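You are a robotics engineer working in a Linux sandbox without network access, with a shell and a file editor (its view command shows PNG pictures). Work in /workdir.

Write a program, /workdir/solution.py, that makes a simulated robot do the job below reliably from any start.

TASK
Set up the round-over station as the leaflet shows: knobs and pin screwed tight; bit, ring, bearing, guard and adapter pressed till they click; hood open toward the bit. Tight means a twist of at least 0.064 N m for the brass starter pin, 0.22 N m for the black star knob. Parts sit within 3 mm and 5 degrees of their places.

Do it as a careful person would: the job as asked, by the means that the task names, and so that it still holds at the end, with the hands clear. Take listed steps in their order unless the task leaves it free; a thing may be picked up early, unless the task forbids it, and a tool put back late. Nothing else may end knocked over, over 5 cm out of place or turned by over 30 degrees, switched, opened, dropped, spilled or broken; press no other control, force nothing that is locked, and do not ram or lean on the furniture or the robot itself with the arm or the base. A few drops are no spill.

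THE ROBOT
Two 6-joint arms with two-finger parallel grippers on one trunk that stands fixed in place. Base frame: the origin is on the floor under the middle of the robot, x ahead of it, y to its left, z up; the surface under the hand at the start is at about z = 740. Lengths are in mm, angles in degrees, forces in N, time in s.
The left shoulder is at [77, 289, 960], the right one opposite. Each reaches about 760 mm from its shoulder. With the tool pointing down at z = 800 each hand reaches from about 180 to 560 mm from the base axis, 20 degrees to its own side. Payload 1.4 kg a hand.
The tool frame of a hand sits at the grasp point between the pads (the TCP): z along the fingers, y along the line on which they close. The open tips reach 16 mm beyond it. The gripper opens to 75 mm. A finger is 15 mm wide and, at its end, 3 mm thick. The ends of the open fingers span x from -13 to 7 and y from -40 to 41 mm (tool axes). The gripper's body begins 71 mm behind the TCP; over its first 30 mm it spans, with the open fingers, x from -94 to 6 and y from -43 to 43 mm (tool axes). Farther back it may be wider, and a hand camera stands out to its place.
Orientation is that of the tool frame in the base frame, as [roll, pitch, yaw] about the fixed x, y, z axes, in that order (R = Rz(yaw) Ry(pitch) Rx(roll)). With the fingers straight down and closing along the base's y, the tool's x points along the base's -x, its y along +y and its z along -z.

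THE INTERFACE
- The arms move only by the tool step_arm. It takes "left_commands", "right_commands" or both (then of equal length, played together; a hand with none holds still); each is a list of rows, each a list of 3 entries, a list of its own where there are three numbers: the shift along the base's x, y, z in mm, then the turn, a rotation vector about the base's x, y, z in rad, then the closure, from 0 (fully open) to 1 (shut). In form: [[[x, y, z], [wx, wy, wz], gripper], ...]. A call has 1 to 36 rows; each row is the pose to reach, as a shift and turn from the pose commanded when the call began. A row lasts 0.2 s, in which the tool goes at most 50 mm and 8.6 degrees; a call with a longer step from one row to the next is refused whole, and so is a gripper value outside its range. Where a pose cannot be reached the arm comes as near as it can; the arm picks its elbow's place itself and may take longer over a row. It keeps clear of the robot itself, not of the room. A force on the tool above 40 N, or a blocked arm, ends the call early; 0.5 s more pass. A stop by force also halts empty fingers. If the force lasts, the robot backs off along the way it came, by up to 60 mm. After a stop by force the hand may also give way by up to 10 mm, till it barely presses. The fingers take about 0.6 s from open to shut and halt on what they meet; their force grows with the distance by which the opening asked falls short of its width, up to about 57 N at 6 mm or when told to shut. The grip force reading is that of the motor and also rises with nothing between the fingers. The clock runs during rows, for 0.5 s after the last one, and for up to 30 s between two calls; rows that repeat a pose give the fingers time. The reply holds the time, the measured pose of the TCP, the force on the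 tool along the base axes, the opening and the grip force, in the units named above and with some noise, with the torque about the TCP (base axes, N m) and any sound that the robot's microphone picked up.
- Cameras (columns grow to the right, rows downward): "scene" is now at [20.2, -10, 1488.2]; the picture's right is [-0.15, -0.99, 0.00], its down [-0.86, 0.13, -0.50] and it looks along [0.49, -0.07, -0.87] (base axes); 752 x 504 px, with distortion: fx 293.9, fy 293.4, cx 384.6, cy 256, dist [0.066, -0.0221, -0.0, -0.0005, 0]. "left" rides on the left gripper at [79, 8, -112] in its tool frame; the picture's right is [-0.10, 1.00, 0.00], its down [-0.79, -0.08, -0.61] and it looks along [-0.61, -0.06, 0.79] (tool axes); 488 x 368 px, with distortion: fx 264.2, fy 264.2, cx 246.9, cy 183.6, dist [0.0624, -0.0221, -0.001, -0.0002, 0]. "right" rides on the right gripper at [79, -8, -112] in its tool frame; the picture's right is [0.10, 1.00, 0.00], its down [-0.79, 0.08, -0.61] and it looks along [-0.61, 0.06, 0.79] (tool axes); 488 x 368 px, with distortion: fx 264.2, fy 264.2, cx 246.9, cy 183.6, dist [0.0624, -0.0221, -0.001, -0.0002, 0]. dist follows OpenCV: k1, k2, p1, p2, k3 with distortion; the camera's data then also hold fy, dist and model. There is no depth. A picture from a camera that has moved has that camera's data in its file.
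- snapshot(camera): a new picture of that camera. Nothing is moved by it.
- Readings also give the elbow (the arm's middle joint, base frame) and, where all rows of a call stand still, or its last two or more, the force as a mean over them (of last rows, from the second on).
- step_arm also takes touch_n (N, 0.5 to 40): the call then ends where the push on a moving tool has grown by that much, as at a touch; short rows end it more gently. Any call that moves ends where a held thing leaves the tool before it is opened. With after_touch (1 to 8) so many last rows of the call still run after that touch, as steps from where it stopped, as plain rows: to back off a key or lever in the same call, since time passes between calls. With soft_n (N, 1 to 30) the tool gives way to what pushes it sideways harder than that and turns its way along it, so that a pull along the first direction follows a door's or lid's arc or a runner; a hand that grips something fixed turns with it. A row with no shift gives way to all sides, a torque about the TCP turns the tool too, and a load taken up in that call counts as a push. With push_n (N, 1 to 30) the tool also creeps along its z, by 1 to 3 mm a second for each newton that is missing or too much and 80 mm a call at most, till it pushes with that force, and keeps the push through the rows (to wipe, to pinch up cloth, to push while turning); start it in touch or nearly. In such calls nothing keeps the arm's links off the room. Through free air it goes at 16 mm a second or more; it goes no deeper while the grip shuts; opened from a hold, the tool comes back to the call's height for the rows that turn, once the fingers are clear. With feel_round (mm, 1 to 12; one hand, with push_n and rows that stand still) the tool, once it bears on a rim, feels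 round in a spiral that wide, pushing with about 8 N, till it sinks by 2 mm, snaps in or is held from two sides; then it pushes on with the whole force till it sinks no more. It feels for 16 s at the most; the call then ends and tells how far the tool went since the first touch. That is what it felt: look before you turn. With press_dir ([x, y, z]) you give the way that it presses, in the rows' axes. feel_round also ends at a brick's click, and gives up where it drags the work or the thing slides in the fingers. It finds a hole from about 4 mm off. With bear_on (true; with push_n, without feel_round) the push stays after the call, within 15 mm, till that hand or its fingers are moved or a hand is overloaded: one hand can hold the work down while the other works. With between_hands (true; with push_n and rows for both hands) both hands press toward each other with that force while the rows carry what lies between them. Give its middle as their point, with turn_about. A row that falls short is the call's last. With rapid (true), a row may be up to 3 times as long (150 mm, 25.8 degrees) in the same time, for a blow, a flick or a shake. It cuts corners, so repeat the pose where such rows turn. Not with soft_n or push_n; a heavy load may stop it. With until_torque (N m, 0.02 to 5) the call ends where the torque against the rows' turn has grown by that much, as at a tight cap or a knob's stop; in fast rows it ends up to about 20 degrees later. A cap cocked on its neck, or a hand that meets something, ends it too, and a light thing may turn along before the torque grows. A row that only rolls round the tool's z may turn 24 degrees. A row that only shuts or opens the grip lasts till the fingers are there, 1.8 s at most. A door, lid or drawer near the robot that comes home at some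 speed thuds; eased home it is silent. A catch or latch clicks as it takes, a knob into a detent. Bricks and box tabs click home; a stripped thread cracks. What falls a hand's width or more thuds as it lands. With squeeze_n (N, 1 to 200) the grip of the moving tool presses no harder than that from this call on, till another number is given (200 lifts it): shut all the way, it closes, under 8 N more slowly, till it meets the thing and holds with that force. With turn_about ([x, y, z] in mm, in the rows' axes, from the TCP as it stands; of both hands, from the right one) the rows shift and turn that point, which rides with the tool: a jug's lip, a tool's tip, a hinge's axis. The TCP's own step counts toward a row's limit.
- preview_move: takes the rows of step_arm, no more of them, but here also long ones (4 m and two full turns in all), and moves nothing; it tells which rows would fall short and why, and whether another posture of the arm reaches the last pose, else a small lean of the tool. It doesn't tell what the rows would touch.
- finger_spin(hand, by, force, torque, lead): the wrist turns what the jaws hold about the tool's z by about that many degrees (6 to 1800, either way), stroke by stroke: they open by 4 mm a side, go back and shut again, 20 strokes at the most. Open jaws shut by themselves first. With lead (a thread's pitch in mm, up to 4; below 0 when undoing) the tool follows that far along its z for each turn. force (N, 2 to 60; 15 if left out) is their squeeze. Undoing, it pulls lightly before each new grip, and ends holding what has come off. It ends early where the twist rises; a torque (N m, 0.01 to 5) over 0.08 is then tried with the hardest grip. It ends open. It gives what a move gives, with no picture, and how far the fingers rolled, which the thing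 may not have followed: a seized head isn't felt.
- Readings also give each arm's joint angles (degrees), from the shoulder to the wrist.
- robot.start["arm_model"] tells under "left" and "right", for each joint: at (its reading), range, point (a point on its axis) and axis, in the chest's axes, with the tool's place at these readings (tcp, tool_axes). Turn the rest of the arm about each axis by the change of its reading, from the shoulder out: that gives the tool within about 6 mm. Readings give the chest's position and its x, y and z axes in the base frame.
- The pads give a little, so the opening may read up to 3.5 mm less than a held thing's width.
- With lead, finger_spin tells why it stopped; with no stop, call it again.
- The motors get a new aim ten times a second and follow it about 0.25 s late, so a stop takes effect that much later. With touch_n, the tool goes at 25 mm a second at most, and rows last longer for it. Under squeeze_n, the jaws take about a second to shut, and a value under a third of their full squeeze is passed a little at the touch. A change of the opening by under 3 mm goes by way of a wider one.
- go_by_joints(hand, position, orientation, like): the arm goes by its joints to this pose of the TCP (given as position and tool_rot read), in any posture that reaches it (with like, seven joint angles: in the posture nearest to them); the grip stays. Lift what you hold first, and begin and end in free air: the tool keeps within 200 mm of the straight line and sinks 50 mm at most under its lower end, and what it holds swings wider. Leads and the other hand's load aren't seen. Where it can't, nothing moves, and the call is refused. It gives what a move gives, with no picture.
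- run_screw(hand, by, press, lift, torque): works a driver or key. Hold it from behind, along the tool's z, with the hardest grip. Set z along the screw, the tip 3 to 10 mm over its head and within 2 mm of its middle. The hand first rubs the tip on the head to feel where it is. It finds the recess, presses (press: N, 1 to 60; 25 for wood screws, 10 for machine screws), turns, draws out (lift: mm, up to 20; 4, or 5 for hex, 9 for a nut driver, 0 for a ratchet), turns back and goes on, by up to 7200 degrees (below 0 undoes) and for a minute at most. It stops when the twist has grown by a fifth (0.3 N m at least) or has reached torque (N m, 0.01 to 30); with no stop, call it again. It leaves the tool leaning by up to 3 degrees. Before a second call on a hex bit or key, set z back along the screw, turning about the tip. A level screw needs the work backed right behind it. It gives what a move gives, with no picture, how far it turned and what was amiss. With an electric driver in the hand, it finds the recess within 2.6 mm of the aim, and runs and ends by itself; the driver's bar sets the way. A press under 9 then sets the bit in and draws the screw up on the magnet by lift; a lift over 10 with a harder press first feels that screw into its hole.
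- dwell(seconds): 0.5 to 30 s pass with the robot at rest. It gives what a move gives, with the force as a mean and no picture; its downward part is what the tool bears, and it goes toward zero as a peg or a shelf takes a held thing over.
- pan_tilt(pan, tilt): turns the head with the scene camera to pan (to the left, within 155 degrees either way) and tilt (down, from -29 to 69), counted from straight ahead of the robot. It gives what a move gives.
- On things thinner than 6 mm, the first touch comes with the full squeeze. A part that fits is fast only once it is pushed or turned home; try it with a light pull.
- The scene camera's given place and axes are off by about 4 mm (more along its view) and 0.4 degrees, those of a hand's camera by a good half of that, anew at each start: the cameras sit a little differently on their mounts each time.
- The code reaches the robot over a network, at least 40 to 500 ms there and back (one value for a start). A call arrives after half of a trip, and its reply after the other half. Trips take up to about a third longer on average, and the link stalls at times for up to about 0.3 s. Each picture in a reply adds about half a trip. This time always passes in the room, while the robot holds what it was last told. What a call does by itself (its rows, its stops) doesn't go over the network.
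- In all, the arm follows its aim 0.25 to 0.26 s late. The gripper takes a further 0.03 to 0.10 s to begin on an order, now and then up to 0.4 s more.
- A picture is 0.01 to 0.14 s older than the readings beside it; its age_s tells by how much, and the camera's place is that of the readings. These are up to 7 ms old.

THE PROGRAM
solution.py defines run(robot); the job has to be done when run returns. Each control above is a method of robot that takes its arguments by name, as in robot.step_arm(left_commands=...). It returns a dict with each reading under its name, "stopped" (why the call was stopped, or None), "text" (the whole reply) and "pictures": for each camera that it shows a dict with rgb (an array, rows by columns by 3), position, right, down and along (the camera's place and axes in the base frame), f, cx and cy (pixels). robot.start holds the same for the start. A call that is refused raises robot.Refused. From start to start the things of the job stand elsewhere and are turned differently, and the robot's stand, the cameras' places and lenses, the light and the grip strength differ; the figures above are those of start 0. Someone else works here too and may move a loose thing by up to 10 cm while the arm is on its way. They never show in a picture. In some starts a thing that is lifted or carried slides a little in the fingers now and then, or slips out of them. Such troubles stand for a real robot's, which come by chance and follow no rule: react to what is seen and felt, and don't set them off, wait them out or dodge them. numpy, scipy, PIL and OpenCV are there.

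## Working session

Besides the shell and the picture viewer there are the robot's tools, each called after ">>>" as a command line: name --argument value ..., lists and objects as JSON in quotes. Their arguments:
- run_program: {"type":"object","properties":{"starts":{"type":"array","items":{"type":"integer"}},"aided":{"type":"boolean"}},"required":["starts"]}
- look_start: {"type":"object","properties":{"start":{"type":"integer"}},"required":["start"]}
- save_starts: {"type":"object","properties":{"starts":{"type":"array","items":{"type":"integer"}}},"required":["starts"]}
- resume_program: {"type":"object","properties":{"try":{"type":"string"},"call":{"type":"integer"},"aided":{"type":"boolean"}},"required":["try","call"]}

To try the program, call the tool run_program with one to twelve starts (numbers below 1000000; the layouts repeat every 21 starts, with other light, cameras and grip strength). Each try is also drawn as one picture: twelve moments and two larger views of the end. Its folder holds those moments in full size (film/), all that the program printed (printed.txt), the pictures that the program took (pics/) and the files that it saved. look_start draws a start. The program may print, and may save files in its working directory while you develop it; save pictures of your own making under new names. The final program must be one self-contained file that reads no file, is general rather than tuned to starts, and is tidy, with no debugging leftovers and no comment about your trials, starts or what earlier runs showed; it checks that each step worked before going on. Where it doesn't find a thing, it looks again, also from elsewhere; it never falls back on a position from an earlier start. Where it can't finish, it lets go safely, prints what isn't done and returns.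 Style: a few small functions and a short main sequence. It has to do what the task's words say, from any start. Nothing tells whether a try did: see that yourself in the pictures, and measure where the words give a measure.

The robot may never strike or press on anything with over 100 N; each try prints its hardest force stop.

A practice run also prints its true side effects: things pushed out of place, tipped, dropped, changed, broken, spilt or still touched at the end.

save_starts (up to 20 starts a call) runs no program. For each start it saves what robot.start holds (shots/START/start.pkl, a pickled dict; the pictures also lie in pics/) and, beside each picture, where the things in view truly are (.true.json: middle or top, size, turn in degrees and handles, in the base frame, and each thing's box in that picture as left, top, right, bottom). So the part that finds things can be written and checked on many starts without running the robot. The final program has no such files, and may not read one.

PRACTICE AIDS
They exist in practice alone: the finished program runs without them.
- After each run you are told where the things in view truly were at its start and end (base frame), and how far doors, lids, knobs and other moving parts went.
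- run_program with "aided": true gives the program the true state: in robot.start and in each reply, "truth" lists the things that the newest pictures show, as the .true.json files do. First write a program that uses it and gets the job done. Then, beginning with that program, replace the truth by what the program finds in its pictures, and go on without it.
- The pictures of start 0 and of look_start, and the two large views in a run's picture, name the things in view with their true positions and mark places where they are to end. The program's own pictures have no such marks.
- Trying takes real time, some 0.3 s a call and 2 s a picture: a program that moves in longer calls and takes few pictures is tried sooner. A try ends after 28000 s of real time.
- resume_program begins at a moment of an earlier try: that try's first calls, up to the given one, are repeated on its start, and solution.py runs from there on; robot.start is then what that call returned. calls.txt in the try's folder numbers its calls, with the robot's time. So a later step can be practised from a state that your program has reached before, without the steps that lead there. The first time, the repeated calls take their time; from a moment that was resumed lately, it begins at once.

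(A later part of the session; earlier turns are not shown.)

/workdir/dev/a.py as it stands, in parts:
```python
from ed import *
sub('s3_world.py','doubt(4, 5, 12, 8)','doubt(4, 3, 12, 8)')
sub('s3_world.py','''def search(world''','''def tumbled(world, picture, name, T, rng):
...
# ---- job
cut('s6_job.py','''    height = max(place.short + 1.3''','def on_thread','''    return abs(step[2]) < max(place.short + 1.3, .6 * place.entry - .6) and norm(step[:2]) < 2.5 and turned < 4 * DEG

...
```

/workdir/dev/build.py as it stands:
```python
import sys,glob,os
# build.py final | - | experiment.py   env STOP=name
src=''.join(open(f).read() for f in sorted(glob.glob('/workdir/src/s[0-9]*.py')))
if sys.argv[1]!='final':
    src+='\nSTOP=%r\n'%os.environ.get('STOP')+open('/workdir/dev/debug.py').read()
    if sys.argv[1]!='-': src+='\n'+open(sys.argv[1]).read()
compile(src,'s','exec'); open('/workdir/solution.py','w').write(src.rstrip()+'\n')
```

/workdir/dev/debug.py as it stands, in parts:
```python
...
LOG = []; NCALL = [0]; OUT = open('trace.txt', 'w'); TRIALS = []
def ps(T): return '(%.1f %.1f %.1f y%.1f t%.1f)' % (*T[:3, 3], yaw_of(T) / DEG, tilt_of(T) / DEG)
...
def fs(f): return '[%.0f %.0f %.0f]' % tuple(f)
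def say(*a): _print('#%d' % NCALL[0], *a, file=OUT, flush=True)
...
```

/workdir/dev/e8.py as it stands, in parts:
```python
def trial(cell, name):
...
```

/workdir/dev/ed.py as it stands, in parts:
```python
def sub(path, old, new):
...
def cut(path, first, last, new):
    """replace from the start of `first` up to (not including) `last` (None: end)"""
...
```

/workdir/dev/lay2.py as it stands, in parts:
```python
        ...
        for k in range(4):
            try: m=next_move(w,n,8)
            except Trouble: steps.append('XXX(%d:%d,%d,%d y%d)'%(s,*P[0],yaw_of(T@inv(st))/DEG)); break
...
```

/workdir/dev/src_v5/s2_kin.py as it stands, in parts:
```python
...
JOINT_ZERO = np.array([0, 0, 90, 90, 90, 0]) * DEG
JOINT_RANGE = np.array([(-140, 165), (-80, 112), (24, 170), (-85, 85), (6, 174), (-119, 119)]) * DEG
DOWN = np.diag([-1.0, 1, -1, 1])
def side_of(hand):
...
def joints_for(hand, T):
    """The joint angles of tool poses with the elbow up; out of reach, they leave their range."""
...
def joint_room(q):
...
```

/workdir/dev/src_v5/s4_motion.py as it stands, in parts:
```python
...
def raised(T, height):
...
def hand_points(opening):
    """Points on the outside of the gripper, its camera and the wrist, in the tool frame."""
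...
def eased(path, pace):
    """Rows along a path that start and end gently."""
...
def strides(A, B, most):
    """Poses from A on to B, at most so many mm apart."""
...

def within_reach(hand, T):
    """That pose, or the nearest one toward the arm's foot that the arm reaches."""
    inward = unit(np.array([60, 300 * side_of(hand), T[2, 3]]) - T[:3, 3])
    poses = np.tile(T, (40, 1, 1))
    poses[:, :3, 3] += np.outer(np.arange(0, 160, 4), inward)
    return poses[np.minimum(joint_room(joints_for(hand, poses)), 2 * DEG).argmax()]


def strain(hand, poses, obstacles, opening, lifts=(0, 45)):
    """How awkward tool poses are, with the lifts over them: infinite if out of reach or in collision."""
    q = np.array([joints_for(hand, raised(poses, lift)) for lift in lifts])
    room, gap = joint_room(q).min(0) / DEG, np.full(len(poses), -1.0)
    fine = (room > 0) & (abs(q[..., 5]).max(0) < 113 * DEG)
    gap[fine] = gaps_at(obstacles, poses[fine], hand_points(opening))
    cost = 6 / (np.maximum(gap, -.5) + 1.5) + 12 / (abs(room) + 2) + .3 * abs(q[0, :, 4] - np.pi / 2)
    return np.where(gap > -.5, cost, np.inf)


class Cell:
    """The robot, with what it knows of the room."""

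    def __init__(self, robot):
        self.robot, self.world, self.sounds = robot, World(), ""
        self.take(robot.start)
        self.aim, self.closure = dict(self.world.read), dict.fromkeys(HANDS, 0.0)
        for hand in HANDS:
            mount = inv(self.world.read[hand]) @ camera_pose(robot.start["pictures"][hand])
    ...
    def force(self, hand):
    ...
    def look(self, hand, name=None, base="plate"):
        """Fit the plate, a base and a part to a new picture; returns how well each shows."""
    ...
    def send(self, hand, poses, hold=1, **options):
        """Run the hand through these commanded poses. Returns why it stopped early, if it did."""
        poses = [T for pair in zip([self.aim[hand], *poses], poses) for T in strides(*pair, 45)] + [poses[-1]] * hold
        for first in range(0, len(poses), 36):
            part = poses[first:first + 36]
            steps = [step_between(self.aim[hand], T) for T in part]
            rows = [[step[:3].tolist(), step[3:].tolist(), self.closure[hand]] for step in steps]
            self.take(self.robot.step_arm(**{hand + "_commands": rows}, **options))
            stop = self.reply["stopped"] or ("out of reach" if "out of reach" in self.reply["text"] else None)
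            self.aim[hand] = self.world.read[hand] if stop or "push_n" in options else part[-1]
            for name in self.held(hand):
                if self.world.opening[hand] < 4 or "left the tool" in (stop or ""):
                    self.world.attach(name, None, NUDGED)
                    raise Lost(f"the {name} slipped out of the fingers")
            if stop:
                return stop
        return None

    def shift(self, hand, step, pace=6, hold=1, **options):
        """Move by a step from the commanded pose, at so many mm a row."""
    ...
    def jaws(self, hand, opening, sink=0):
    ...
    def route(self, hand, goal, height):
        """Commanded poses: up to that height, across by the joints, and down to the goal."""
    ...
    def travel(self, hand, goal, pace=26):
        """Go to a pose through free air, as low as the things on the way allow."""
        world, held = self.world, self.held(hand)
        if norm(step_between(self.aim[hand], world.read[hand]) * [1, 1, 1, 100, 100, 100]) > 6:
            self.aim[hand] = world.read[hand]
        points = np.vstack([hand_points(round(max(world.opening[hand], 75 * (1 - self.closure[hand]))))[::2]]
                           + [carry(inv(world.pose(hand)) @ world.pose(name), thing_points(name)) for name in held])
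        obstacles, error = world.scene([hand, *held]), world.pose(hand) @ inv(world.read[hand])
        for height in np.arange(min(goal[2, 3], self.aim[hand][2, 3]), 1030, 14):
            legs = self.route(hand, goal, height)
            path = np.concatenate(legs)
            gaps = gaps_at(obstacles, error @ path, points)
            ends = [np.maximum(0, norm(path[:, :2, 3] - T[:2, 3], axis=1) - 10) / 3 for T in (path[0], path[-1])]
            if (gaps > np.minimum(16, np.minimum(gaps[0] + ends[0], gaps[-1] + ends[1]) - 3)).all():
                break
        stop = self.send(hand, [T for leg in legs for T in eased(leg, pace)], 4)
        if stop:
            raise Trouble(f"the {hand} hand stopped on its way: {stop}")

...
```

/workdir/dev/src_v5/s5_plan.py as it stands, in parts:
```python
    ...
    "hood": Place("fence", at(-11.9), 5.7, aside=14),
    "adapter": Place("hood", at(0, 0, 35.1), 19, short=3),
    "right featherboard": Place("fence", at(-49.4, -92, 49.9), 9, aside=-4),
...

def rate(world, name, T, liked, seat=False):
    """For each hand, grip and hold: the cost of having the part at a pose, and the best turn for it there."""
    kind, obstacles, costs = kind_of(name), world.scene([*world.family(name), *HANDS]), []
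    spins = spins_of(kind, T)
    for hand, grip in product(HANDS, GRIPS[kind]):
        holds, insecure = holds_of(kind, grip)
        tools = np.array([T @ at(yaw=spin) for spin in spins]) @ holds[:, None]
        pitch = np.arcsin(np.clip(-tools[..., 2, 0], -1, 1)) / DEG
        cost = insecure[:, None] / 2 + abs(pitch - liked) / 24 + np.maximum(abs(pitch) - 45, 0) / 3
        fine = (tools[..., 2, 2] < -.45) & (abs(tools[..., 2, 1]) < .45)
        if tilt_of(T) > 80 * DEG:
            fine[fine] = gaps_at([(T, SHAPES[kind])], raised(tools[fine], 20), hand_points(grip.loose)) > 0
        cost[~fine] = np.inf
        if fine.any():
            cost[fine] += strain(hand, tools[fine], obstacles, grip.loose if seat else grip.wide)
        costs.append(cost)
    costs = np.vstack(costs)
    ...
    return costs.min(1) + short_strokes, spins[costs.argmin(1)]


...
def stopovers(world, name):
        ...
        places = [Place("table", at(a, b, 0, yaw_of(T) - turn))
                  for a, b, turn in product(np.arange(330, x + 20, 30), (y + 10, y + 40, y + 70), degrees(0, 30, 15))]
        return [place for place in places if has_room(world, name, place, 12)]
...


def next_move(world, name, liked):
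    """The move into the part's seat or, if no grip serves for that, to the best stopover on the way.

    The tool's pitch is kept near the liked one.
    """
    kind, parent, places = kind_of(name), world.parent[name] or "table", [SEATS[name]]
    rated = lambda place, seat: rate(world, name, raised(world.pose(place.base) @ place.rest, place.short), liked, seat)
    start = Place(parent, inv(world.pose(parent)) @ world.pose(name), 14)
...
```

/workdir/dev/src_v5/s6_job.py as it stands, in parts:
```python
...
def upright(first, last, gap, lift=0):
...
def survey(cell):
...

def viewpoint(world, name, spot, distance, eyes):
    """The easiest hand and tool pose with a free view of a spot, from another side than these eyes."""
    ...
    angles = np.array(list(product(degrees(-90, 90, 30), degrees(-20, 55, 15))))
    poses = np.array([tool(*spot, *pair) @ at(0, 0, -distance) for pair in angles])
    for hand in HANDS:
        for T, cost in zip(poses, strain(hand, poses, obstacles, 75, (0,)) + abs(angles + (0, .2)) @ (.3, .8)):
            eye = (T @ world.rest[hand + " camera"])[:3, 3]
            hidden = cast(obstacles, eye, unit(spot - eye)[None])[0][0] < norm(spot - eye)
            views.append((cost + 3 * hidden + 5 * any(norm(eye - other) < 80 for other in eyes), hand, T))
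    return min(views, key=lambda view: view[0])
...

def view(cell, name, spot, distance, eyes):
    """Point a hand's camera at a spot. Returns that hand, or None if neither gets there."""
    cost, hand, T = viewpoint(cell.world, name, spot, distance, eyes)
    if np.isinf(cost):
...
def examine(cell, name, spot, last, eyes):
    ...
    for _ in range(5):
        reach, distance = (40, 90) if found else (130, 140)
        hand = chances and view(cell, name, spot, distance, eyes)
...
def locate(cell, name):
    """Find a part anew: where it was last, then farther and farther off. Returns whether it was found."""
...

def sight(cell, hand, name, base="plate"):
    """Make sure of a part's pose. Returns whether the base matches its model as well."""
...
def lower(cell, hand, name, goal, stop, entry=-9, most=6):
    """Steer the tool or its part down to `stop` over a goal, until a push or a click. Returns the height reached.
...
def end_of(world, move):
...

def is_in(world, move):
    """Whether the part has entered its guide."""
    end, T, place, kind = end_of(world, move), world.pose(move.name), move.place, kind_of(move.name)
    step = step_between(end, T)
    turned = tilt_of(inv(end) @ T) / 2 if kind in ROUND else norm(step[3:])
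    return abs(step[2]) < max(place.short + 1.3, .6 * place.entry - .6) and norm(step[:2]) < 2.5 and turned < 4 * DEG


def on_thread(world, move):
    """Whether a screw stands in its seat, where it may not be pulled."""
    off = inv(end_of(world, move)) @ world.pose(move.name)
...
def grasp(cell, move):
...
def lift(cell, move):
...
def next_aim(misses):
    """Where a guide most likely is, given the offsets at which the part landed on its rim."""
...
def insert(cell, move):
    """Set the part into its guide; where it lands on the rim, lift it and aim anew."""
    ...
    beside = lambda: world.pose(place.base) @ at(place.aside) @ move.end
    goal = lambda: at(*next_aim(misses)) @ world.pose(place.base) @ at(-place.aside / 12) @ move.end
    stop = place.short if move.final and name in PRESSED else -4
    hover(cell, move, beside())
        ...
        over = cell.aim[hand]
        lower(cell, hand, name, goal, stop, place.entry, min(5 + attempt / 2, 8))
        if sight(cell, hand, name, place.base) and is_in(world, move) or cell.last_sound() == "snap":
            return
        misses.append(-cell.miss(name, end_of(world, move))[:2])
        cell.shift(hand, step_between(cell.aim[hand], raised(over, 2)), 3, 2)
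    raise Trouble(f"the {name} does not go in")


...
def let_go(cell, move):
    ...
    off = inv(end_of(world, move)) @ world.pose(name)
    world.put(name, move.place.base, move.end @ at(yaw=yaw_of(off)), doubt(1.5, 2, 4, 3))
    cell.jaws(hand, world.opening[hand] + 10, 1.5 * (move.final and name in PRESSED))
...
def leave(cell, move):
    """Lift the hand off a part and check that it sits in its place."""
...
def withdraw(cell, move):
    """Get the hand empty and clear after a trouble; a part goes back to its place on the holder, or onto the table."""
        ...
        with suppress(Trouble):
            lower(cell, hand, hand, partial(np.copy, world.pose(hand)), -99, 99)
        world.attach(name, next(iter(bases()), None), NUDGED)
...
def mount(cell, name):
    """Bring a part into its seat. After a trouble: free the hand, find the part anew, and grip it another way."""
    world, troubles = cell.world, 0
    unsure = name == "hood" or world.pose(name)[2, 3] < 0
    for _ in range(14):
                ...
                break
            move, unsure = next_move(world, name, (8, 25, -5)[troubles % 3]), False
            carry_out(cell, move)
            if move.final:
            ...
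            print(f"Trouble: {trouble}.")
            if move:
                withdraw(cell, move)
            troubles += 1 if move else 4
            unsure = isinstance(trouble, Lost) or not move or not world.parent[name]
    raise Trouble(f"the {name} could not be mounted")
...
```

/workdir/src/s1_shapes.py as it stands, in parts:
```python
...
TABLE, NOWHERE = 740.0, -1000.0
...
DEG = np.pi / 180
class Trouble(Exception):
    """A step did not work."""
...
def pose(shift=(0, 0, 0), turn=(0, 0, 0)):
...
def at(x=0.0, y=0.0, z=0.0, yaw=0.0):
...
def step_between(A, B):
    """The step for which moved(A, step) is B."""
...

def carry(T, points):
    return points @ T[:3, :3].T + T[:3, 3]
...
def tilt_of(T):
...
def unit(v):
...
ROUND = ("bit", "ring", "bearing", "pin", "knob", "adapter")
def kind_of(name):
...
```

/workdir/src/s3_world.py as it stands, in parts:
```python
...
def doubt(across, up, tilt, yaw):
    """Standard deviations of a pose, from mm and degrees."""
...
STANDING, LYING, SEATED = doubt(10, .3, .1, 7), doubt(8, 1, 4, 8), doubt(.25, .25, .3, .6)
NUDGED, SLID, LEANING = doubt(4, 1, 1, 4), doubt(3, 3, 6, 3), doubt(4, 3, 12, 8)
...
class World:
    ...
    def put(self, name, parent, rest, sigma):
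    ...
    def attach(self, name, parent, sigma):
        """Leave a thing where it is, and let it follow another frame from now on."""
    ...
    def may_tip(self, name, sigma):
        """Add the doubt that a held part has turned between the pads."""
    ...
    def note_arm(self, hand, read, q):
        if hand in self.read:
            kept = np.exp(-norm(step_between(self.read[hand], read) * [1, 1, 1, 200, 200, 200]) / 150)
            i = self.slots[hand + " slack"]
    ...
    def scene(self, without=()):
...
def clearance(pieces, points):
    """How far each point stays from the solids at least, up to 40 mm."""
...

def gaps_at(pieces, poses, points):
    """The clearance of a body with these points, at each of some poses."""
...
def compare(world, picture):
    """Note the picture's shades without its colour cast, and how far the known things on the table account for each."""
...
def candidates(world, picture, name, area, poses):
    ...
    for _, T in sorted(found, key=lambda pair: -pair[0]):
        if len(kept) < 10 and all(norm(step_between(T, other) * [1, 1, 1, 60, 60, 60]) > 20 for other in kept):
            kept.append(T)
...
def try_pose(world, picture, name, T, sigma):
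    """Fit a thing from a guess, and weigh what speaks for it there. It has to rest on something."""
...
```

```bash
cd /workdir/dev; python3 tr.py 023_start111 pin 150 -v | cut -c1-150 | tail -32; python3 ov.py 023_start111 "135,138,140,148" 2 1.6
```

```text
#126 look plate 0.78 bearing 0.89 (492.5 -77.5 787.9 y-60.6 t2.0) <490 -80 791 y-61 t0>
#126 MOVE pin right (439.2 198.0 787.4 y54.4 t40.1) > plate True (435.6 -145.5 809.4 y24.1 t40.0)
#128 look plate nan holder 0.73 pin 0.85 (443.4 204.2 758.0 y-5.6 t0.1) <442 201 769 y-6 t0>
#129 v [-0.5 0.2 23.8|-0.0 0.3 -0.2] [0 0 1]
#130 look plate nan holder 0.71 pin 0.76 (443.4 204.3 758.0 y-5.6 t0.1) <442 201 769 y-6 t0>
#131 v [-0.5 -0.8 3.0|-0.1 0.1 -0.0] [-2 -2 1]
#132 v [-0.3 -0.3 0.4|0.0 0.1 -0.0] [-1 -1 1]
#133 jaws 12.7 [-2 -3 0]
#135 look plate nan pin 0.65 (447.6 210.6 789.2 y-5.6 t4.2) <442 203 801 y-6 t0>
#135 insert
#138 look plate 0.88 pin 0.53 (440.5 -145.6 821.7 y-36.5 t1.1) <432 -151 836 y-36 t4>
#139 v [0.9 -1.5 18.7|-0.3 -0.1 -0.5] [0 0 0]
#140 look plate 0.88 pin 0.45 (443.0 -144.2 798.6 y-36.5 t0.4) <434 -150 813 y-36 t5>
#141 v [0.2 -1.1 13.2|-0.0 -0.0 -0.3] [0 0 0]
#142 v [-0.3 -0.2 11.8|0.2 0.2 -0.0] [-1 0 0]
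#143 v [0.4 -0.0 9.9|0.3 0.0 -0.0] [0 0 0]
#144 v [1.0 0.2 6.5|0.3 0.0 -0.1] [0 0 1]
#145 v [3.3 2.5 5.1|0.5 -0.8 0.1] [0 0 2]
#146 v [6.0 2.8 5.0|0.7 -1.4 0.0] [-1 0 4]
#147 v [6.2 2.7 3.7|0.8 -1.5 0.1] [-7 -3 13]
#148 look plate 0.86 pin 0.71 (447.9 -139.5 784.3 y-35.9 t1.4) <439 -146 798 y-35 t8>
#150 look plate 0.90 pin 0.53 (442.7 -142.0 797.9 y-36.1 t0.5) <435 -148 811 y-35 t6>
```

View /tmp/m.png

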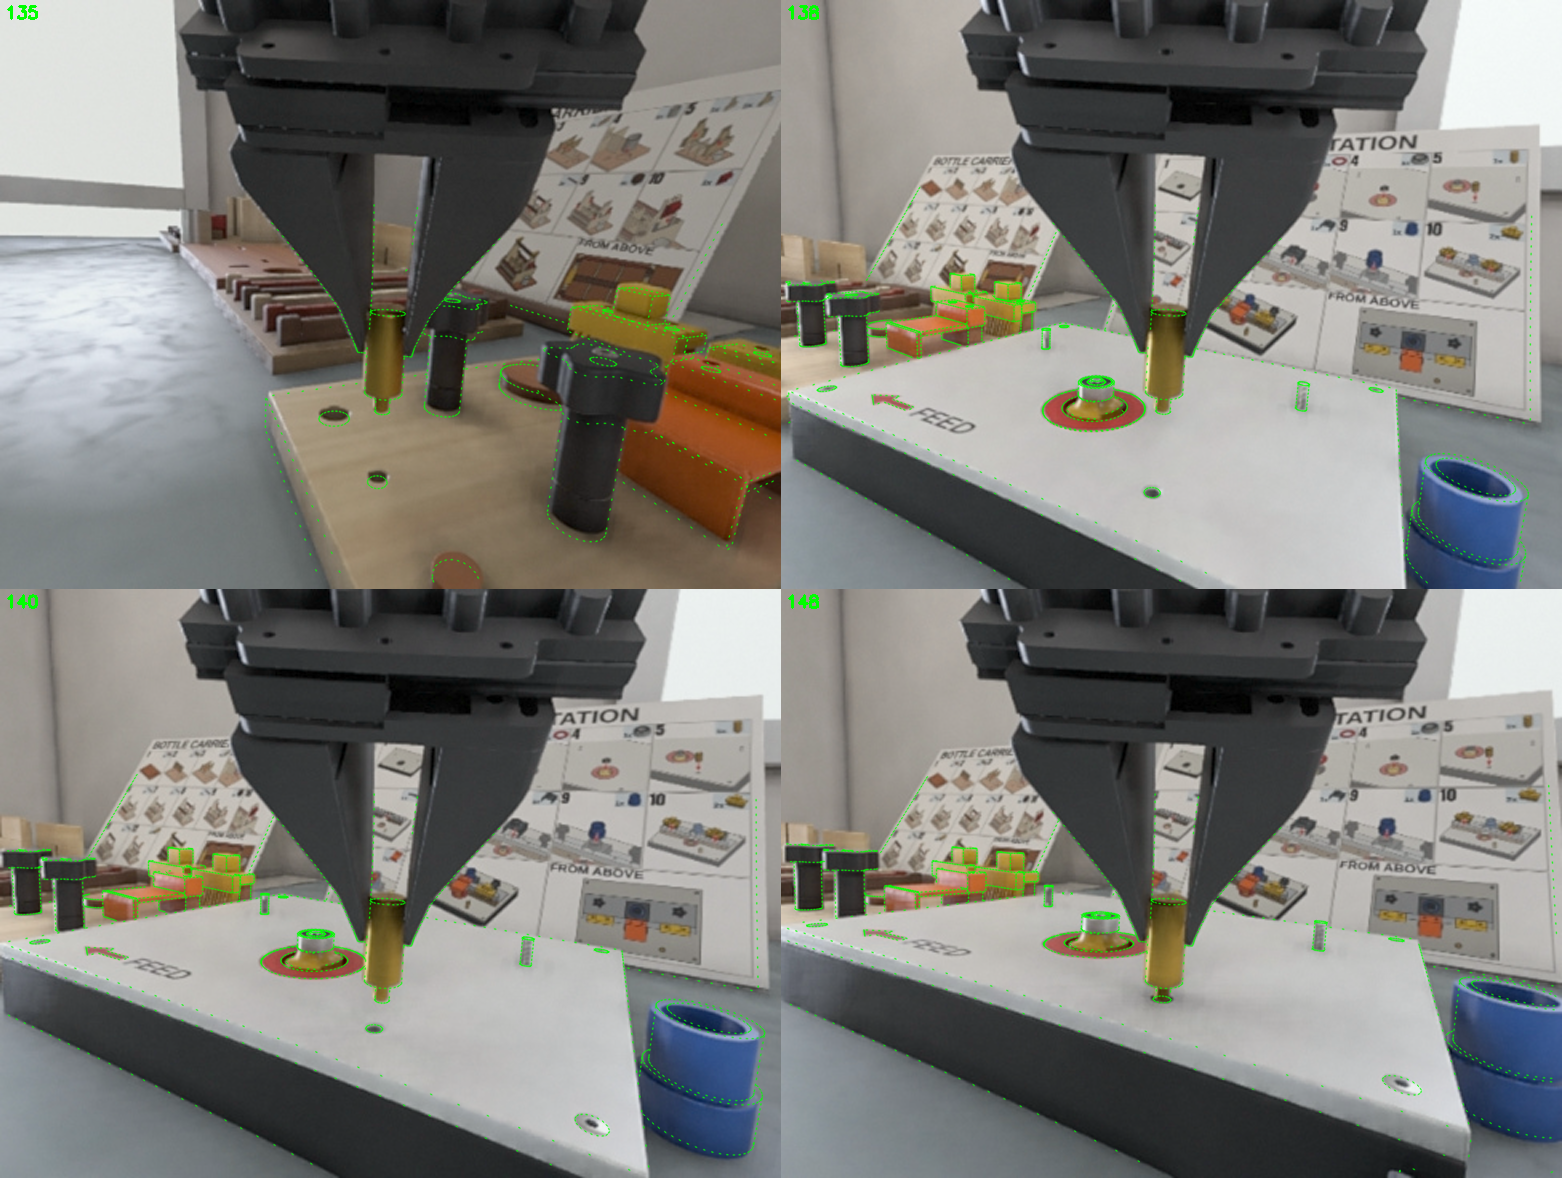

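```bash
cd /workdir/dev; cat > /tmp/p2.py <<'E'
import sys; sys.path.insert(0,'/workdir/dev')
from ed import *
sub('s1_shapes.py','''def carry(T, points):''','''def distance(A, B, lever=100):
    """How far two poses differ, with their turn counted at the end of a lever."""
    return norm(step_between(A, B) * np.repeat((1, lever), 3))


def carry(T, points):''')
sub('s2_kin.py','(24, 170), (-85, 85)','(33, 170), (-83, 83)')
sub('s3_world.py','np.exp(-norm(step_between(self.read[hand], read) * [1, 1, 1, 200, 200, 200]) / 150)','np.exp(-distance(self.read[hand], read, 200) / 150)')
sub('s3_world.py','all(norm(step_between(T, other) * [1, 1, 1, 60, 60, 60]) > 20 for other in kept)','all(distance(T, other, 60) > 20 for other in kept)')
cut('s3_world.py','def gaps_at','\n\n# ----','''def gaps_at(pieces, poses, points, margins=0):
    """The clearance of a body with these points, at each of some poses."""
    placed = points @ poses[:, :3, :3].transpose(0, 2, 1) + poses[:, None, :3, 3]
    return (clearance(pieces, placed.reshape(-1, 3)).reshape(len(poses), len(points)) - margins).min(1)
''')
cut('s4_motion.py','def within_reach','class Cell','''def within_reach(hand, T):
    """That pose, or the nearest one that the arm reaches: lower, or along the line from the arm's foot."""
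    if joint_room(joints_for(hand, T)) > 2 * DEG:
        return T
    inward = unit(np.array([60, 300 * side_of(hand), T[2, 3]]) - T[:3, 3])
    shifts = np.array(list(product(range(-60, 160, 5), (0, 10, 25, 50, 100))))
    poses = np.tile(T, (len(shifts), 1, 1))
    poses[:, :3, 3] += shifts @ [inward, (0, 0, -1)]
    return poses[(np.minimum(joint_room(joints_for(hand, poses)), 2 * DEG) - abs(shifts) @ (1e-5, 3e-5)).argmax()]


def strain(hand, poses, obstacles, opening, lifts=(0, 45)):
    """How awkward tool poses are, with the lifts over them: infinite if out of reach or in collision."""
    q, points = np.array([joints_for(hand, raised(poses, lift)) for lift in lifts]), hand_points(opening)
    room, gap = joint_room(q).min(0) / DEG, np.full(len(poses), -1.0)
    fine = (room > 0) & (abs(q[..., 5]).max(0) < 113 * DEG)
    gap[fine] = gaps_at(obstacles, poses[fine], points, np.clip(norm(points, axis=1) / 7 - 5, 0, 14))
    cost = 6 / (np.maximum(gap, -.5) + 1.5) + 12 / (abs(room) + 2) + .3 * abs(q[0, :, 4] - np.pi / 2)
    return np.where(gap > -.5, cost, np.inf)


''')
sub('s4_motion.py','''            if stop:
                return stop
        return None''','''            if stop and (self.reply["stopped"] or distance(self.aim[hand], poses[-1]) > 12):
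                return stop
        return None''')
sub('s4_motion.py','if norm(step_between(self.aim[hand], world.read[hand]) * [1, 1, 1, 100, 100, 100]) > 6:','if distance(self.aim[hand], world.read[hand]) > 6:')
cut('s4_motion.py','        obstacles, error = world.scene([hand, *held])','        if stop:\n            raise Trouble(f"the {hand} hand stopped','''        obstacles, error, routes = world.scene([hand, *held]), world.pose(hand) @ inv(world.read[hand]), []
        for height in np.arange(min(goal[2, 3], self.aim[hand][2, 3]), 1030, 14):
            legs = self.route(hand, goal, height)
            path = np.concatenate(legs)
            gaps = gaps_at(obstacles, error @ path, points)
            ends = [np.maximum(0, norm(path[:, :2, 3] - T[:2, 3], axis=1) - 10) / 3 for T in (path[0], path[-1])]
            routes.append(((gaps - np.minimum(16, np.minimum(gaps[0] + ends[0], gaps[-1] + ends[1]) - 3)).min(), legs))
            if routes[-1][0] > 0:
                break
        stop = self.send(hand, [T for leg in max(routes, key=lambda route: route[0])[1] for T in eased(leg, pace)], 4)
''')
sub('s5_plan.py','def rate(world, name, T, liked, seat=False):','def rate(world, name, T, shunned, seat):')
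sub('s5_plan.py','''abs(pitch - liked) / 24 + np.maximum(abs(pitch) - 45, 0) / 3
''','''abs(pitch - 8) / 24 + np.maximum(abs(pitch) - 35, 0) / 5
        cost += sum(4 * (norm((tools - other) * (1, 1, 1, .004), axis=(-2, -1)) < .35) for other in shunned)
''')
sub('s5_plan.py','np.arange(330, x + 20, 30)','np.arange(370, x + 40, 30)')
sub('s5_plan.py','def next_move(world, name, liked):','def next_move(world, name, shunned):')
sub('s5_plan.py',"The tool's pitch is kept near the liked one.","It keeps away from the shunned tool poses if it can.")
sub('s5_plan.py','place.short), liked, seat)','place.short), shunned, seat)')
sub('s5_plan.py','at(0, 0, 35.1), 19','at(0, 0, 35), 19')
cut('s6_job.py','def is_in','def on_thread','''def is_in(world, move):
    """Whether the part has entered its guide, or rests on the table where it should."""
    end, T, place = end_of(world, move), world.pose(move.name), move.place
    step = step_between(end, T)
    turned = tilt_of(inv(end) @ T) / 2 if kind_of(move.name) in ROUND else norm(step[3:])
    across = 12 if place.base == "table" else np.clip(place.entry - place.short, 2.5, 4.5)
    return abs(step[2]) < ((place.short + place.entry) / 2 or 4) and norm(step[:2]) < across and turned < 6 * DEG


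''')
sub('s6_job.py','''    goal = lambda: at(*next_aim(misses)) @ world.pose(place.base) @ at(-place.aside / 12) @ move.end
''','''    leaning = at(-place.aside / 6) @ move.end @ pose(turn=(0, place.aside / 6 * DEG, 0))
    goal = lambda: at(*next_aim(misses)) @ world.pose(place.base) @ leaning
''')
sub('s6_job.py','''min(5 + attempt / 2, 8))
''','''min(5 + attempt / 2, 8))
        world.may_tip(name, 3 * DEG)
''')
sub('s6_job.py','''raised(over, 2)), 3, 2)
''','''raised(over, 2)), 3, 2)
        world.may_tip(name, 3 * DEG)
''')
sub('s6_job.py','doubt(1.5, 2, 4, 3))','doubt(max(1.5, norm(off[:2, 3])), 2, 4, 3))')
sub('s6_job.py','lower(cell, hand, hand, partial(np.copy, world.pose(hand)), -99, 99)','cell.shift(hand, (0, 0, TABLE - world.pose(hand)[2, 3]), 5, touch_n=8)')
sub('s6_job.py','''    world, troubles = cell.world, 0
''','''    world, troubles, shunned = cell.world, 0, []
''')
sub('s6_job.py','''            move, unsure = next_move(world, name, (8, 25, -5)[troubles % 3]), False
''','''            if name == "hood" and tilt_of(world.pose(name)) < 10 * DEG:
                find_opening(cell)
            move, unsure = next_move(world, name, shunned), False
''')
sub('s6_job.py','''            if move:
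                withdraw(cell, move)
''','''            if move:
                shunned += [world.pose(move.start.base) @ move.start.rest @ move.hold, end_of(world, move) @ move.hold]
                withdraw(cell, move)
''')
sub('s6_job.py','def viewpoint(world, name, spot, distance, eyes):','def viewpoint(world, name, spot, height, pitch, eyes):')
sub('s6_job.py','at(0, 0, -distance) for pair','at(0, 0, -height) for pair')
sub('s6_job.py','abs(angles + (0, .2)) @ (.3, .8)','abs(angles - (0, pitch)) @ (.3, .8 + 4 * max(pitch, 0))')
sub('s6_job.py','5 * any(norm(eye - other) < 80 for other in eyes)','5 * any(norm(eye - other) < 80 + 150 * max(pitch, 0) for other in eyes)')
sub('s6_job.py','def view(cell, name, spot, distance, eyes):','def view(cell, name, spot, height, pitch, eyes):')
sub('s6_job.py','viewpoint(cell.world, name, spot, distance, eyes)','viewpoint(cell.world, name, spot, height, pitch, eyes)')
sub('s6_job.py','reach, distance = (40, 90)','reach, height = (40, 90)')
sub('s6_job.py','view(cell, name, spot, distance, eyes)','view(cell, name, spot, height, -.2, eyes)')
sub('s6_job.py','def sight(','''def find_opening(cell):
    """Look at the hood's walls from one side after another, until it is plain which one is open."""
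    world, eyes, odds = cell.world, [], np.array([.1, 0, 0, 0])
    poses = [world.pose("hood") @ turn for turn in upright(0, 270, 90)]
    while len(eyes) < 5 and np.diff(np.sort(odds))[-1] < .5:
        hand = view(cell, "hood", poses[0][:2, 3], 90, 30 * DEG, eyes)
        if not hand:
            break
        cell.look(hand)
        compare(world, cell.picture)
        trials = [try_pose(world, cell.picture, "hood", T, NUDGED) for T in poses]
        odds += np.log([trial.worth + 5 for trial in trials])
    world.put("hood", world.parent["hood"], inv(world.pose(world.parent["hood"])) @ poses[odds.argmax()], NUDGED)


def sight(''')
sub('/workdir/dev/lay.py','next_move(w,n,8)','next_move(w,n,[])')
sub('/workdir/dev/lay2.py','next_move(w,n,8)','next_move(w,n,[])')
E
python3 /tmp/p2.py; (python3 lay.py "range(0,10)" > /tmp/l1.txt &) ; python3 lay.py "range(10,20)" > /tmp/l2.txt; sleep 15; cat /tmp/l1.txt /tmp/l2.txt
```

```text
0 bit l p15 -89>-36 | rin l p20 -5>-36 | bea l p15 -65>-48 | pin l p20 55>-48 | fen r p10 4>-11 via table 370,-342 t0 | fen r p-15 -11>-90 | lefkno l p20 1>-12 | rigkno r p35 61>24 | hoo r p15 27>15 | ada r p25 27>36 | rigfea l p40 -83>-90 | leffea l p10 -83>-90 | gua l p20 7>0 13s
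1 bit r p30 56>24 | rin l p30 -16>-48 | bea r p15 80>36 | pin r p20 56>12 | fen r p5 -6>-90 | lefkno r p35 62>24 | rigkno r p20 50>-0 | hoo r p10 84>90 | ada r p15 8>24 | rigfea r p50 -4>0 | leffea l p25 -4>0 | gua r p35 -4>0 11s
2 bit l p30 -18>-36 | rin l p30 -30>-36 | bea r p30 54>36 | pin r p40 54>12 | fen r p5 -2>-90 | lefkno l p35 -12>-24 | rigkno r p35 48>12 | hoo r p20 35>15 | ada r p25 1>24 | rigfea l p25 -18>0 via fence -49,92 t0 | rigfea r p30 0>0 | leffea l p30 -18>0 | gua l p40 -18>0 13s
3 bit l p15 -32>-36 | rin l p20 -20>-36 | bea l p15 -8>-48 | pin l p20 4>-48 | fen r p10 2>-13 via table 370,-341 t0 | fen r p-15 -13>-90 | lefkno l p20 -14>-12 | rigkno r p45 58>24 | hoo r p15 40>15 | ada r p30 27>36 | rigfea l p40 -20>0 | leffea l p25 -20>0 | gua l p20 -20>0 12s
4 bit l p15 -9>-36 | rin l p20 3>-36 | bea l p15 3>-48 | pin l p20 -9>-48 | fen r p10 -0>-15 via table 370,-312 t0 | fen r p-15 -15>-90 | lefkno l p20 -3>-12 | rigkno r p45 33>24 | hoo r p15 58>45 | adapter ? | rigfea l p40 3>0 | leffea l p30 3>0 | gua l p25 3>0 10s
5 bit l p10 -3>-36 | rin l p20 -3>-36 | bea l p15 9>-48 | pin l p20 57>-48 | fen r p-15 -1>-90 | lefkno l p20 -9>-12 | rigkno r p35 51>24 | hoo r p20 -39>-15 | ada r p20 42>36 | rigfea l p40 -81>-90 | leffea l p10 -81>-90 | gua l p20 9>0 8s
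6 bit l p30 -6>-36 | rin l p30 -18>-36 | bea r p30 42>36 | pin r p40 54>24 | fen r p0 -3>-90 | lefkno l p35 -12>-24 | rigkno r p40 48>12 | hoo r p20 13>15 | ada r p25 93>24 | rigfea l p35 -6>0 via fence -49,92 t0 | rigfea r p30 0>0 | leffea l p35 -6>0 | gua l p40 -6>0 12s
7 bit l p30 -10>-48 | rin l p30 -10>-48 | bea r p20 26>36 | pin r p25 50>12 | fen r p5 2>-90 | lefkno l p30 -16>-24 | rigkno r p30 44>0 | hoo r p10 98>90 | ada r p15 10>24 | rigfea l p25 2>0 via fence -49,92 t0 | rigfea r p15 90>90 | leffea l p25 2>0 | gua l p40 -88>-90 14s
8 bit l p15 -94>-36 | rin l p20 -10>-36 | bea r p15 86>36 | pin r p25 74>36 | fen r p-10 -4>-90 | lefkno l p20 -52>-12 | rigkno r p25 56>12 | hoo r p15 53>45 | ada r p20 96>36 | rigfea l p40 -88>-90 | leffea l p10 -88>-90 | gua l p20 2>0 12s
9 bit l p10 -3>-36 | rin l p20 -3>-36 | bea l p15 -75>-48 | pin l p20 57>-48 | fen r p10 2>-13 via table 370,-301 t0 | fen r p-15 -13>-90 | lefkno l p20 -9>-12 | rigkno r p30 51>12 | hoo r p15 -36>-15 | ada r p20 34>36 | rigfea l p40 -3>0 | leffea l p10 -93>-90 | gua l p20 -3>0 15s
10 bit l p15 -6>-36 | rin l p20 -6>-36 | bea l p15 6>-48 | pin l p20 -18>-48 | fen r p10 -4>-4 via table 370,-296 t0 | fen r p-15 -4>-90 | lefkno l p20 0>-12 | rigkno r p40 48>24 | hoo r p15 53>45 | ada r p20 79>36 | rigfea l p40 6>0 | leffea l p20 6>0 | gua l p20 6>0 13s
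11 bit l p10 -24>-36 | rin l p20 -12>-36 | bea l p15 -84>-48 | pin l p20 -72>-48 | fen r p10 -5>-5 via table 370,-295 t0 | fen r p-15 -5>-90 | lefkno l p20 -6>-12 | rigkno r p35 54>24 | hoo r p15 65>45 | ada r p20 9>36 | rigfea l p40 -12>0 | leffea l p10 -12>0 | gua l p20 -12>0 13s
12 bit l p15 -15>-36 | rin l p20 -3>-36 | bea l p15 -3>-36 | pin l p20 21>-48 | fen r p10 -5>-35 via table 400,-246 t0 | fen l p45 -35>-90 | lefkno l p30 3>-12 | rigkno l p10 -9>-84 via table 270,-0 t0 | rigkno r p35 96>24 | hoo r p35 17>15 | ada r p35 17>36 | rigfea l p40 -3>0 | leffea l p25 -3>0 | gua l p25 -3>0 17s
13 bit l p15 -3>-36 | rin l p20 -3>-36 | bea l p15 9>-48 | pin l p20 -15>-48 | fen r p-15 -0>-90 | lefkno l p20 3>-12 | rigkno r p45 51>24 | hoo r p15 -27>0 | ada r p20 13>36 | rigfea l p40 9>0 | leffea l p20 9>0 | gua l p20 9>0 8s
14 bit l p15 -12>-36 | rin l p20 0>-36 | bea l p15 0>-48 | pin l p20 -12>-48 | fen r p10 -2>-17 via table 370,-317 t0 | fen r p-15 -17>-90 | lefkno l p20 -6>-12 | rigkno l p10 -6>-84 via table 270,-0 t0 | rigkno r p10 84>12 | hoo r p20 -32>0 | ada r p20 10>36 | rigfea l p40 0>0 | leffea l p30 0>0 | gua l p25 0>0 15s
15 bit l p30 -19>-48 | rin l p30 -7>-48 | bea r p15 17>36 | pin r p25 53>12 | fen r p10 1>-90 | lefkno l p30 -13>-24 | rigkno r p25 47>-0 | hoo r p10 87>90 | ada r p15 8>24 | rigfea l p35 5>0 via fence -49,92 t0 | rigfea r p15 90>90 | leffea l p25 5>0 | gua l p40 -85>-90 13s
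16 bit l p30 -58>-36 | rin l p30 -34>-36 | bea r p25 74>36 | pin r p35 50>24 | fen r p10 7>-8 via table 370,-332 t0 | fen r p0 -8>-90 | lefkno l p35 -16>-24 | rigkno r p30 56>12 | hoo r p20 50>15 | ada r p30 15>24 | rigfea l p25 -22>0 via fence -49,92 t0 | rigfea r p30 0>0 | leffea l p25 -22>0 | gua r p35 68>90 17s
17 bit l p30 -22>-36 | rin l p30 2>-36 | bea r p25 50>36 | pin r p30 50>24 | fen r p25 -3>-18 via table 430,-358 t0 | fen r p0 -18>-90 | lefkno l p35 -16>-24 | rigkno r p35 32>12 | hoo r p20 -10>15 | adapter ? | rigfea l p30 14>0 via fence -49,92 t0 | rigfea r p30 0>0 | leffea l p25 14>0 | gua l p40 14>0 18s
18 bit l p15 -13>-36 | rin l p20 -1>-36 | bea l p15 -1>-48 | pin l p20 -13>-48 | fen r p10 -9>-9 via table 370,-330 t0 | fen r p-15 -9>-90 | lefkno l p20 -7>-12 | rigkno r p40 53>24 | hoo r p15 59>30 | ada r p20 5>36 | rigfea l p40 -1>0 | leffea l p25 -1>0 | gua l p20 -1>0 15s
19 bit l p10 -2>-36 | rin l p20 -2>-36 | bea l p15 -74>-48 | pin l p20 58>-48 | fen r p10 -7>-7 via table 370,-304 t0 | fen r p-15 -7>-90 | lefkno l p20 -8>-12 | rigkno r p30 52>12 | hoo r p15 66>30 | ada r p20 7>36 | rigfea l p40 -2>0 | leffea l p10 -92>-90 | gua l p20 -2>0 17s
```

```bash
cd /workdir/dev; cat > /tmp/x1.py <<'E'
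_send0 = Cell.send; PULLED = []
def _send(cell, hand, poses, hold=1, **k):
    r = _send0(cell, hand, poses, hold, **k)
    if 'until_torque' in k:
        PULLED.append(1); a = cell.aim[hand]; z = cell.world.pose(hand)[2, 3]
        cell.shift(hand, (0, 0, 8), 3, 3); say('PULL', '%.1f' % (cell.world.pose(hand)[2, 3] - z), fs(cell.force(hand)))
        _send0(cell, hand, strides(cell.aim[hand], a, 3), 3)
        if len(PULLED) > 1: raise SystemError
    return r
Cell.send = _send
_try0 = try_pose
def try_pose(world, picture, name, T, sigma):
    t = _try0(world, picture, name, T, sigma)
    if sigma is NUDGED: say('   try', ps(T), '%.0f %.2f' % (t.worth, t.share))
    return t
def _run(robot):
    cell = Cell(robot); w = cell.world; survey(cell)
    try: mount(cell, 'pin')
    except SystemError:
        hand = w.parent['pin']; w.attach('pin', 'plate', SEATED); cell.jaws(hand, 30); cell.shift(hand, (0, 0, 40), 6, 2)
    mount(cell, 'fence'); locate(cell, 'hood')
    eyes = []
    for i in range(4):
        hand = view(cell, 'hood', w.pose('hood')[:2, 3], 90, 30 * DEG, eyes); cell.look(hand); LOG[-1]['side'] = 1
    mount(cell, 'hood')
    for i in range(3):
        move = next_move(w, 'hood', []); say('MOVE hood right (again) > fence True')
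        grasp(cell, move); lift(cell, move); insert(cell, move); let_go(cell, move); leave(cell, move)
E
python3 build.py /tmp/x1.py
```

```text
(no output)
```

>>> run_program --starts '[119,111,123,108]' --aided true

```text
start 119: the program ran to its end; ended at 886 s after 295 calls; force stops 0; side effects: none; picture: runs/024_start119/film.png
truly, at the start (base frame, mm): aluminium fence middle [491.0, -344.0, 769.0], turned -2.0 degrees; grey dust hood middle [392.0, -221.0, 767.0], turned -122.0 degrees; yellow featherboard middle [628.0, 291.0, 786.0], turned -90.0 degrees; yellow featherboard middle [628.0, 209.0, 786.0], turned -90.0 degrees; yellow round-over bit middle [438.0, 298.0, 769.0], turned -90.0 degrees; red insert ring middle [556.0, 290.0, 769.0], turned -90.0 degrees; guide bearing middle [438.0, 202.0, 767.0], turned -90.0 degrees; brass starter pin middle [438.0, 250.0, 769.0], turned -90.0 degrees; orange bit guard middle [558.0, 210.0, 777.0], turned -90.0 degrees; blue hose adapter middle [502.0, -243.0, 762.0], turned -80.0 degrees; black star knob middle [492.0, 290.0, 786.0], turned -90.0 degrees; black star knob middle [492.0, 210.0, 786.0], turned -90.0 degrees; red slat middle [513.0, 440.0, 760.0], turned 0.0 degrees; brown slat middle [513.0, 407.0, 760.0], turned 0.0 degrees; cream slat middle [513.0, 473.0, 760.0], turned 0.0 degrees; brown slat middle [513.0, 506.0, 760.0], turned 0.0 degrees
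truly, at the end (base frame, mm): aluminium fence middle [493.0, -30.0, 809.0], turned -90.0 degrees; grey dust hood middle [497.0, -30.0, 807.0], turned 90.0 degrees; yellow featherboard middle [627.0, 291.0, 786.0], turned -90.0 degrees; yellow featherboard middle [628.0, 209.0, 786.0], turned -89.0 degrees; yellow round-over bit middle [438.0, 296.0, 769.0], turned -90.0 degrees; red insert ring middle [556.0, 289.0, 769.0], turned -90.0 degrees; guide bearing middle [439.0, 201.0, 767.0], turned -90.0 degrees; brass starter pin middle [390.0, -95.0, 797.0], turned 28.0 degrees; orange bit guard middle [558.0, 209.0, 777.0], turned -90.0 degrees; blue hose adapter middle [502.0, -243.0, 762.0], turned -80.0 degrees; black star knob middle [492.0, 289.0, 786.0], turned -90.0 degrees; black star knob middle [492.0, 209.0, 786.0], turned -90.0 degrees; leaflet middle [777.0, -33.0, 873.0], turned -88.0 degrees; drilled bit holder middle [534.0, 249.0, 763.0], turned -89.0 degrees; red slat middle [513.0, 440.0, 760.0], turned 0.0 degrees; brown slat middle [513.0, 407.0, 760.0], turned 0.0 degrees

start 111: the program ran to its end; ended at 602 s after 260 calls; force stops 0; side effects: none; picture: runs/024_start111/film.png
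truly, at the start (base frame, mm): aluminium fence middle [490.0, -395.0, 769.0], turned -3.0 degrees; grey dust hood middle [372.0, -245.0, 767.0], turned -92.0 degrees; yellow featherboard middle [634.0, 223.0, 786.0], turned -96.0 degrees; yellow featherboard middle [626.0, 141.0, 786.0], turned -96.0 degrees; yellow round-over bit middle [447.0, 249.0, 769.0], turned -96.0 degrees; red insert ring middle [563.0, 229.0, 769.0], turned -96.0 degrees; guide bearing middle [437.0, 154.0, 767.0], turned -96.0 degrees; brass starter pin middle [442.0, 201.0, 769.0], turned -96.0 degrees; orange bit guard middle [556.0, 149.0, 777.0], turned -96.0 degrees; blue hose adapter middle [515.0, -254.0, 762.0], turned -69.0 degrees; black star knob middle [500.0, 236.0, 786.0], turned -96.0 degrees; black star knob middle [491.0, 156.0, 786.0], turned -96.0 degrees; cream slat middle [563.0, 423.0, 760.0], turned 0.0 degrees; brown slat middle [563.0, 456.0, 760.0], turned 0.0 degrees; red slat middle [563.0, 390.0, 760.0], turned 0.0 degrees; red slat middle [563.0, 489.0, 760.0], turned 0.0 degrees
truly, at the end (base frame, mm): aluminium fence middle [542.0, -80.0, 809.0], turned -90.0 degrees; grey dust hood middle [546.0, -80.0, 807.0], turned -90.0 degrees; yellow featherboard middle [634.0, 223.0, 786.0], turned -96.0 degrees; yellow featherboard middle [626.0, 141.0, 786.0], turned -96.0 degrees; yellow round-over bit middle [447.0, 249.0, 769.0], turned -96.0 degrees; red insert ring middle [563.0, 229.0, 769.0], turned -96.0 degrees; guide bearing middle [437.0, 154.0, 767.0], turned -96.0 degrees; brass starter pin middle [440.0, -145.0, 797.0], turned 100.0 degrees; orange bit guard middle [556.0, 149.0, 777.0], turned -96.0 degrees; blue hose adapter middle [515.0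, -254.0, 762.0], turned -69.0 degrees; black star knob middle [500.0, 236.0, 786.0], turned -96.0 degrees; black star knob middle [491.0, 156.0, 786.0], turned -96.0 degrees; leaflet middle [826.0, -122.0, 873.0], turned -88.0 degrees; drilled bit holder middle [537.0, 192.0, 763.0], turned -96.0 degrees; brown slat middle [563.0, 456.0, 760.0], turned 0.0 degrees; cream slat middle [563.0, 423.0, 760.0], turned 0.0 degrees

start 123: the program ran to its end; ended at 743 s after 258 calls; force stops 0; side effects: none; picture: runs/024_start123/film.png
truly, at the start (base frame, mm): aluminium fence middle [459.0, -357.0, 769.0], turned -9.0 degrees; grey dust hood middle [321.0, -216.0, 767.0], turned -61.0 degrees; yellow featherboard middle [597.0, 259.0, 786.0], turned -91.0 degrees; yellow featherboard middle [594.0, 177.0, 786.0], turned -91.0 degrees; yellow round-over bit middle [407.0, 271.0, 769.0], turned -91.0 degrees; red insert ring middle [525.0, 260.0, 769.0], turned -91.0 degrees; guide bearing middle [405.0, 175.0, 767.0], turned -91.0 degrees; brass starter pin middle [406.0, 223.0, 769.0], turned -91.0 degrees; orange bit guard middle [525.0, 180.0, 777.0], turned -91.0 degrees; blue hose adapter middle [544.0, -226.0, 762.0], turned -85.0 degrees; black star knob middle [461.0, 261.0, 786.0], turned -91.0 degrees; black star knob middle [459.0, 181.0, 786.0], turned -91.0 degrees; red slat middle [513.0, 440.0, 760.0], turned 0.0 degrees; brown slat middle [513.0, 407.0, 760.0], turned 0.0 degrees; cream slat middle [513.0, 473.0, 760.0], turned 0.0 degrees; brown slat middle [513.0, 506.0, 760.0], turned 0.0 degrees
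truly, at the end (base frame, mm): aluminium fence middle [493.0, -30.0, 809.0], turned -90.0 degrees; grey dust hood middle [497.0, -30.0, 807.0], turned -90.0 degrees; yellow featherboard middle [597.0, 259.0, 786.0], turned -91.0 degrees; yellow featherboard middle [594.0, 177.0, 786.0], turned -91.0 degrees; yellow round-over bit middle [407.0, 271.0, 769.0], turned -91.0 degrees; red insert ring middle [525.0, 260.0, 769.0], turned -91.0 degrees; guide bearing middle [405.0, 175.0, 767.0], turned -91.0 degrees; brass starter pin middle [390.0, -95.0, 797.0], turned 77.0 degrees; orange bit guard middle [525.0, 180.0, 777.0], turned -91.0 degrees; blue hose adapter middle [544.0, -226.0, 762.0], turned -85.0 degrees; black star knob middle [461.0, 261.0, 786.0], turned -91.0 degrees; black star knob middle [459.0, 181.0, 786.0], turned -91.0 degrees; drilled bit holder middle [502.0, 220.0, 763.0], turned -91.0 degrees; leaflet middle [776.0, -154.0, 873.0], turned -96.0 degrees; red slat middle [513.0, 440.0, 760.0], turned 0.0 degrees; cream slat middle [513.0, 473.0, 760.0], turned 0.0 degrees

start 108: the program ran to its end; ended at 665 s after 280 calls; force stops 0; side effects: none; picture: runs/024_start108/film.png
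truly, at the start (base frame, mm): aluminium fence middle [543.0, -368.0, 769.0], turned 2.0 degrees; grey dust hood middle [363.0, -249.0, 767.0], turned -65.0 degrees; yellow featherboard middle [614.0, 259.0, 786.0], turned -110.0 degrees; yellow featherboard middle [585.0, 182.0, 786.0], turned -110.0 degrees; yellow round-over bit middle [438.0, 331.0, 769.0], turned -110.0 degrees; red insert ring middle [546.0, 283.0, 769.0], turned -110.0 degrees; guide bearing middle [405.0, 241.0, 767.0], turned -110.0 degrees; brass starter pin middle [422.0, 286.0, 769.0], turned -110.0 degrees; orange bit guard middle [520.0, 207.0, 777.0], turned -110.0 degrees; blue hose adapter middle [626.0, -182.0, 762.0], turned -63.0 degrees; black star knob middle [486.0, 305.0, 786.0], turned -110.0 degrees; black star knob middle [459.0, 230.0, 786.0], turned -110.0 degrees; red slat middle [513.0, 440.0, 760.0], turned 0.0 degrees; cream slat middle [513.0, 473.0, 760.0], turned 0.0 degrees; brown slat middle [513.0, 407.0, 760.0], turned 0.0 degrees; brown slat middle [513.0, 506.0, 760.0], turned 0.0 degrees
truly, at the end (base frame, mm): aluminium fence middle [492.0, -30.0, 809.0], turned -90.0 degrees; grey dust hood middle [496.0, -30.0, 807.0], turned 90.0 degrees; yellow featherboard middle [614.0, 259.0, 786.0], turned -110.0 degrees; yellow featherboard middle [585.0, 182.0, 786.0], turned -110.0 degrees; yellow round-over bit middle [438.0, 331.0, 769.0], turned -110.0 degrees; red insert ring middle [546.0, 283.0, 769.0], turned -110.0 degrees; guide bearing middle [405.0, 241.0, 767.0], turned -110.0 degrees; brass starter pin middle [390.0, -95.0, 797.0], turned 9.0 degrees; orange bit guard middle [520.0, 207.0, 777.0], turned -110.0 degrees; blue hose adapter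 middle [626.0, -182.0, 762.0], turned -63.0 degrees; black star knob middle [486.0, 305.0, 786.0], turned -110.0 degrees; black star knob middle [459.0, 230.0, 786.0], turned -110.0 degrees; leaflet middle [799.0, -38.0, 873.0], turned -84.0 degrees; drilled bit holder middle [512.0, 253.0, 763.0], turned -110.0 degrees; red slat middle [513.0, 440.0, 760.0], turned 0.0 degrees; brown slat middle [513.0, 407.0, 760.0], turned 0.0 degrees
```

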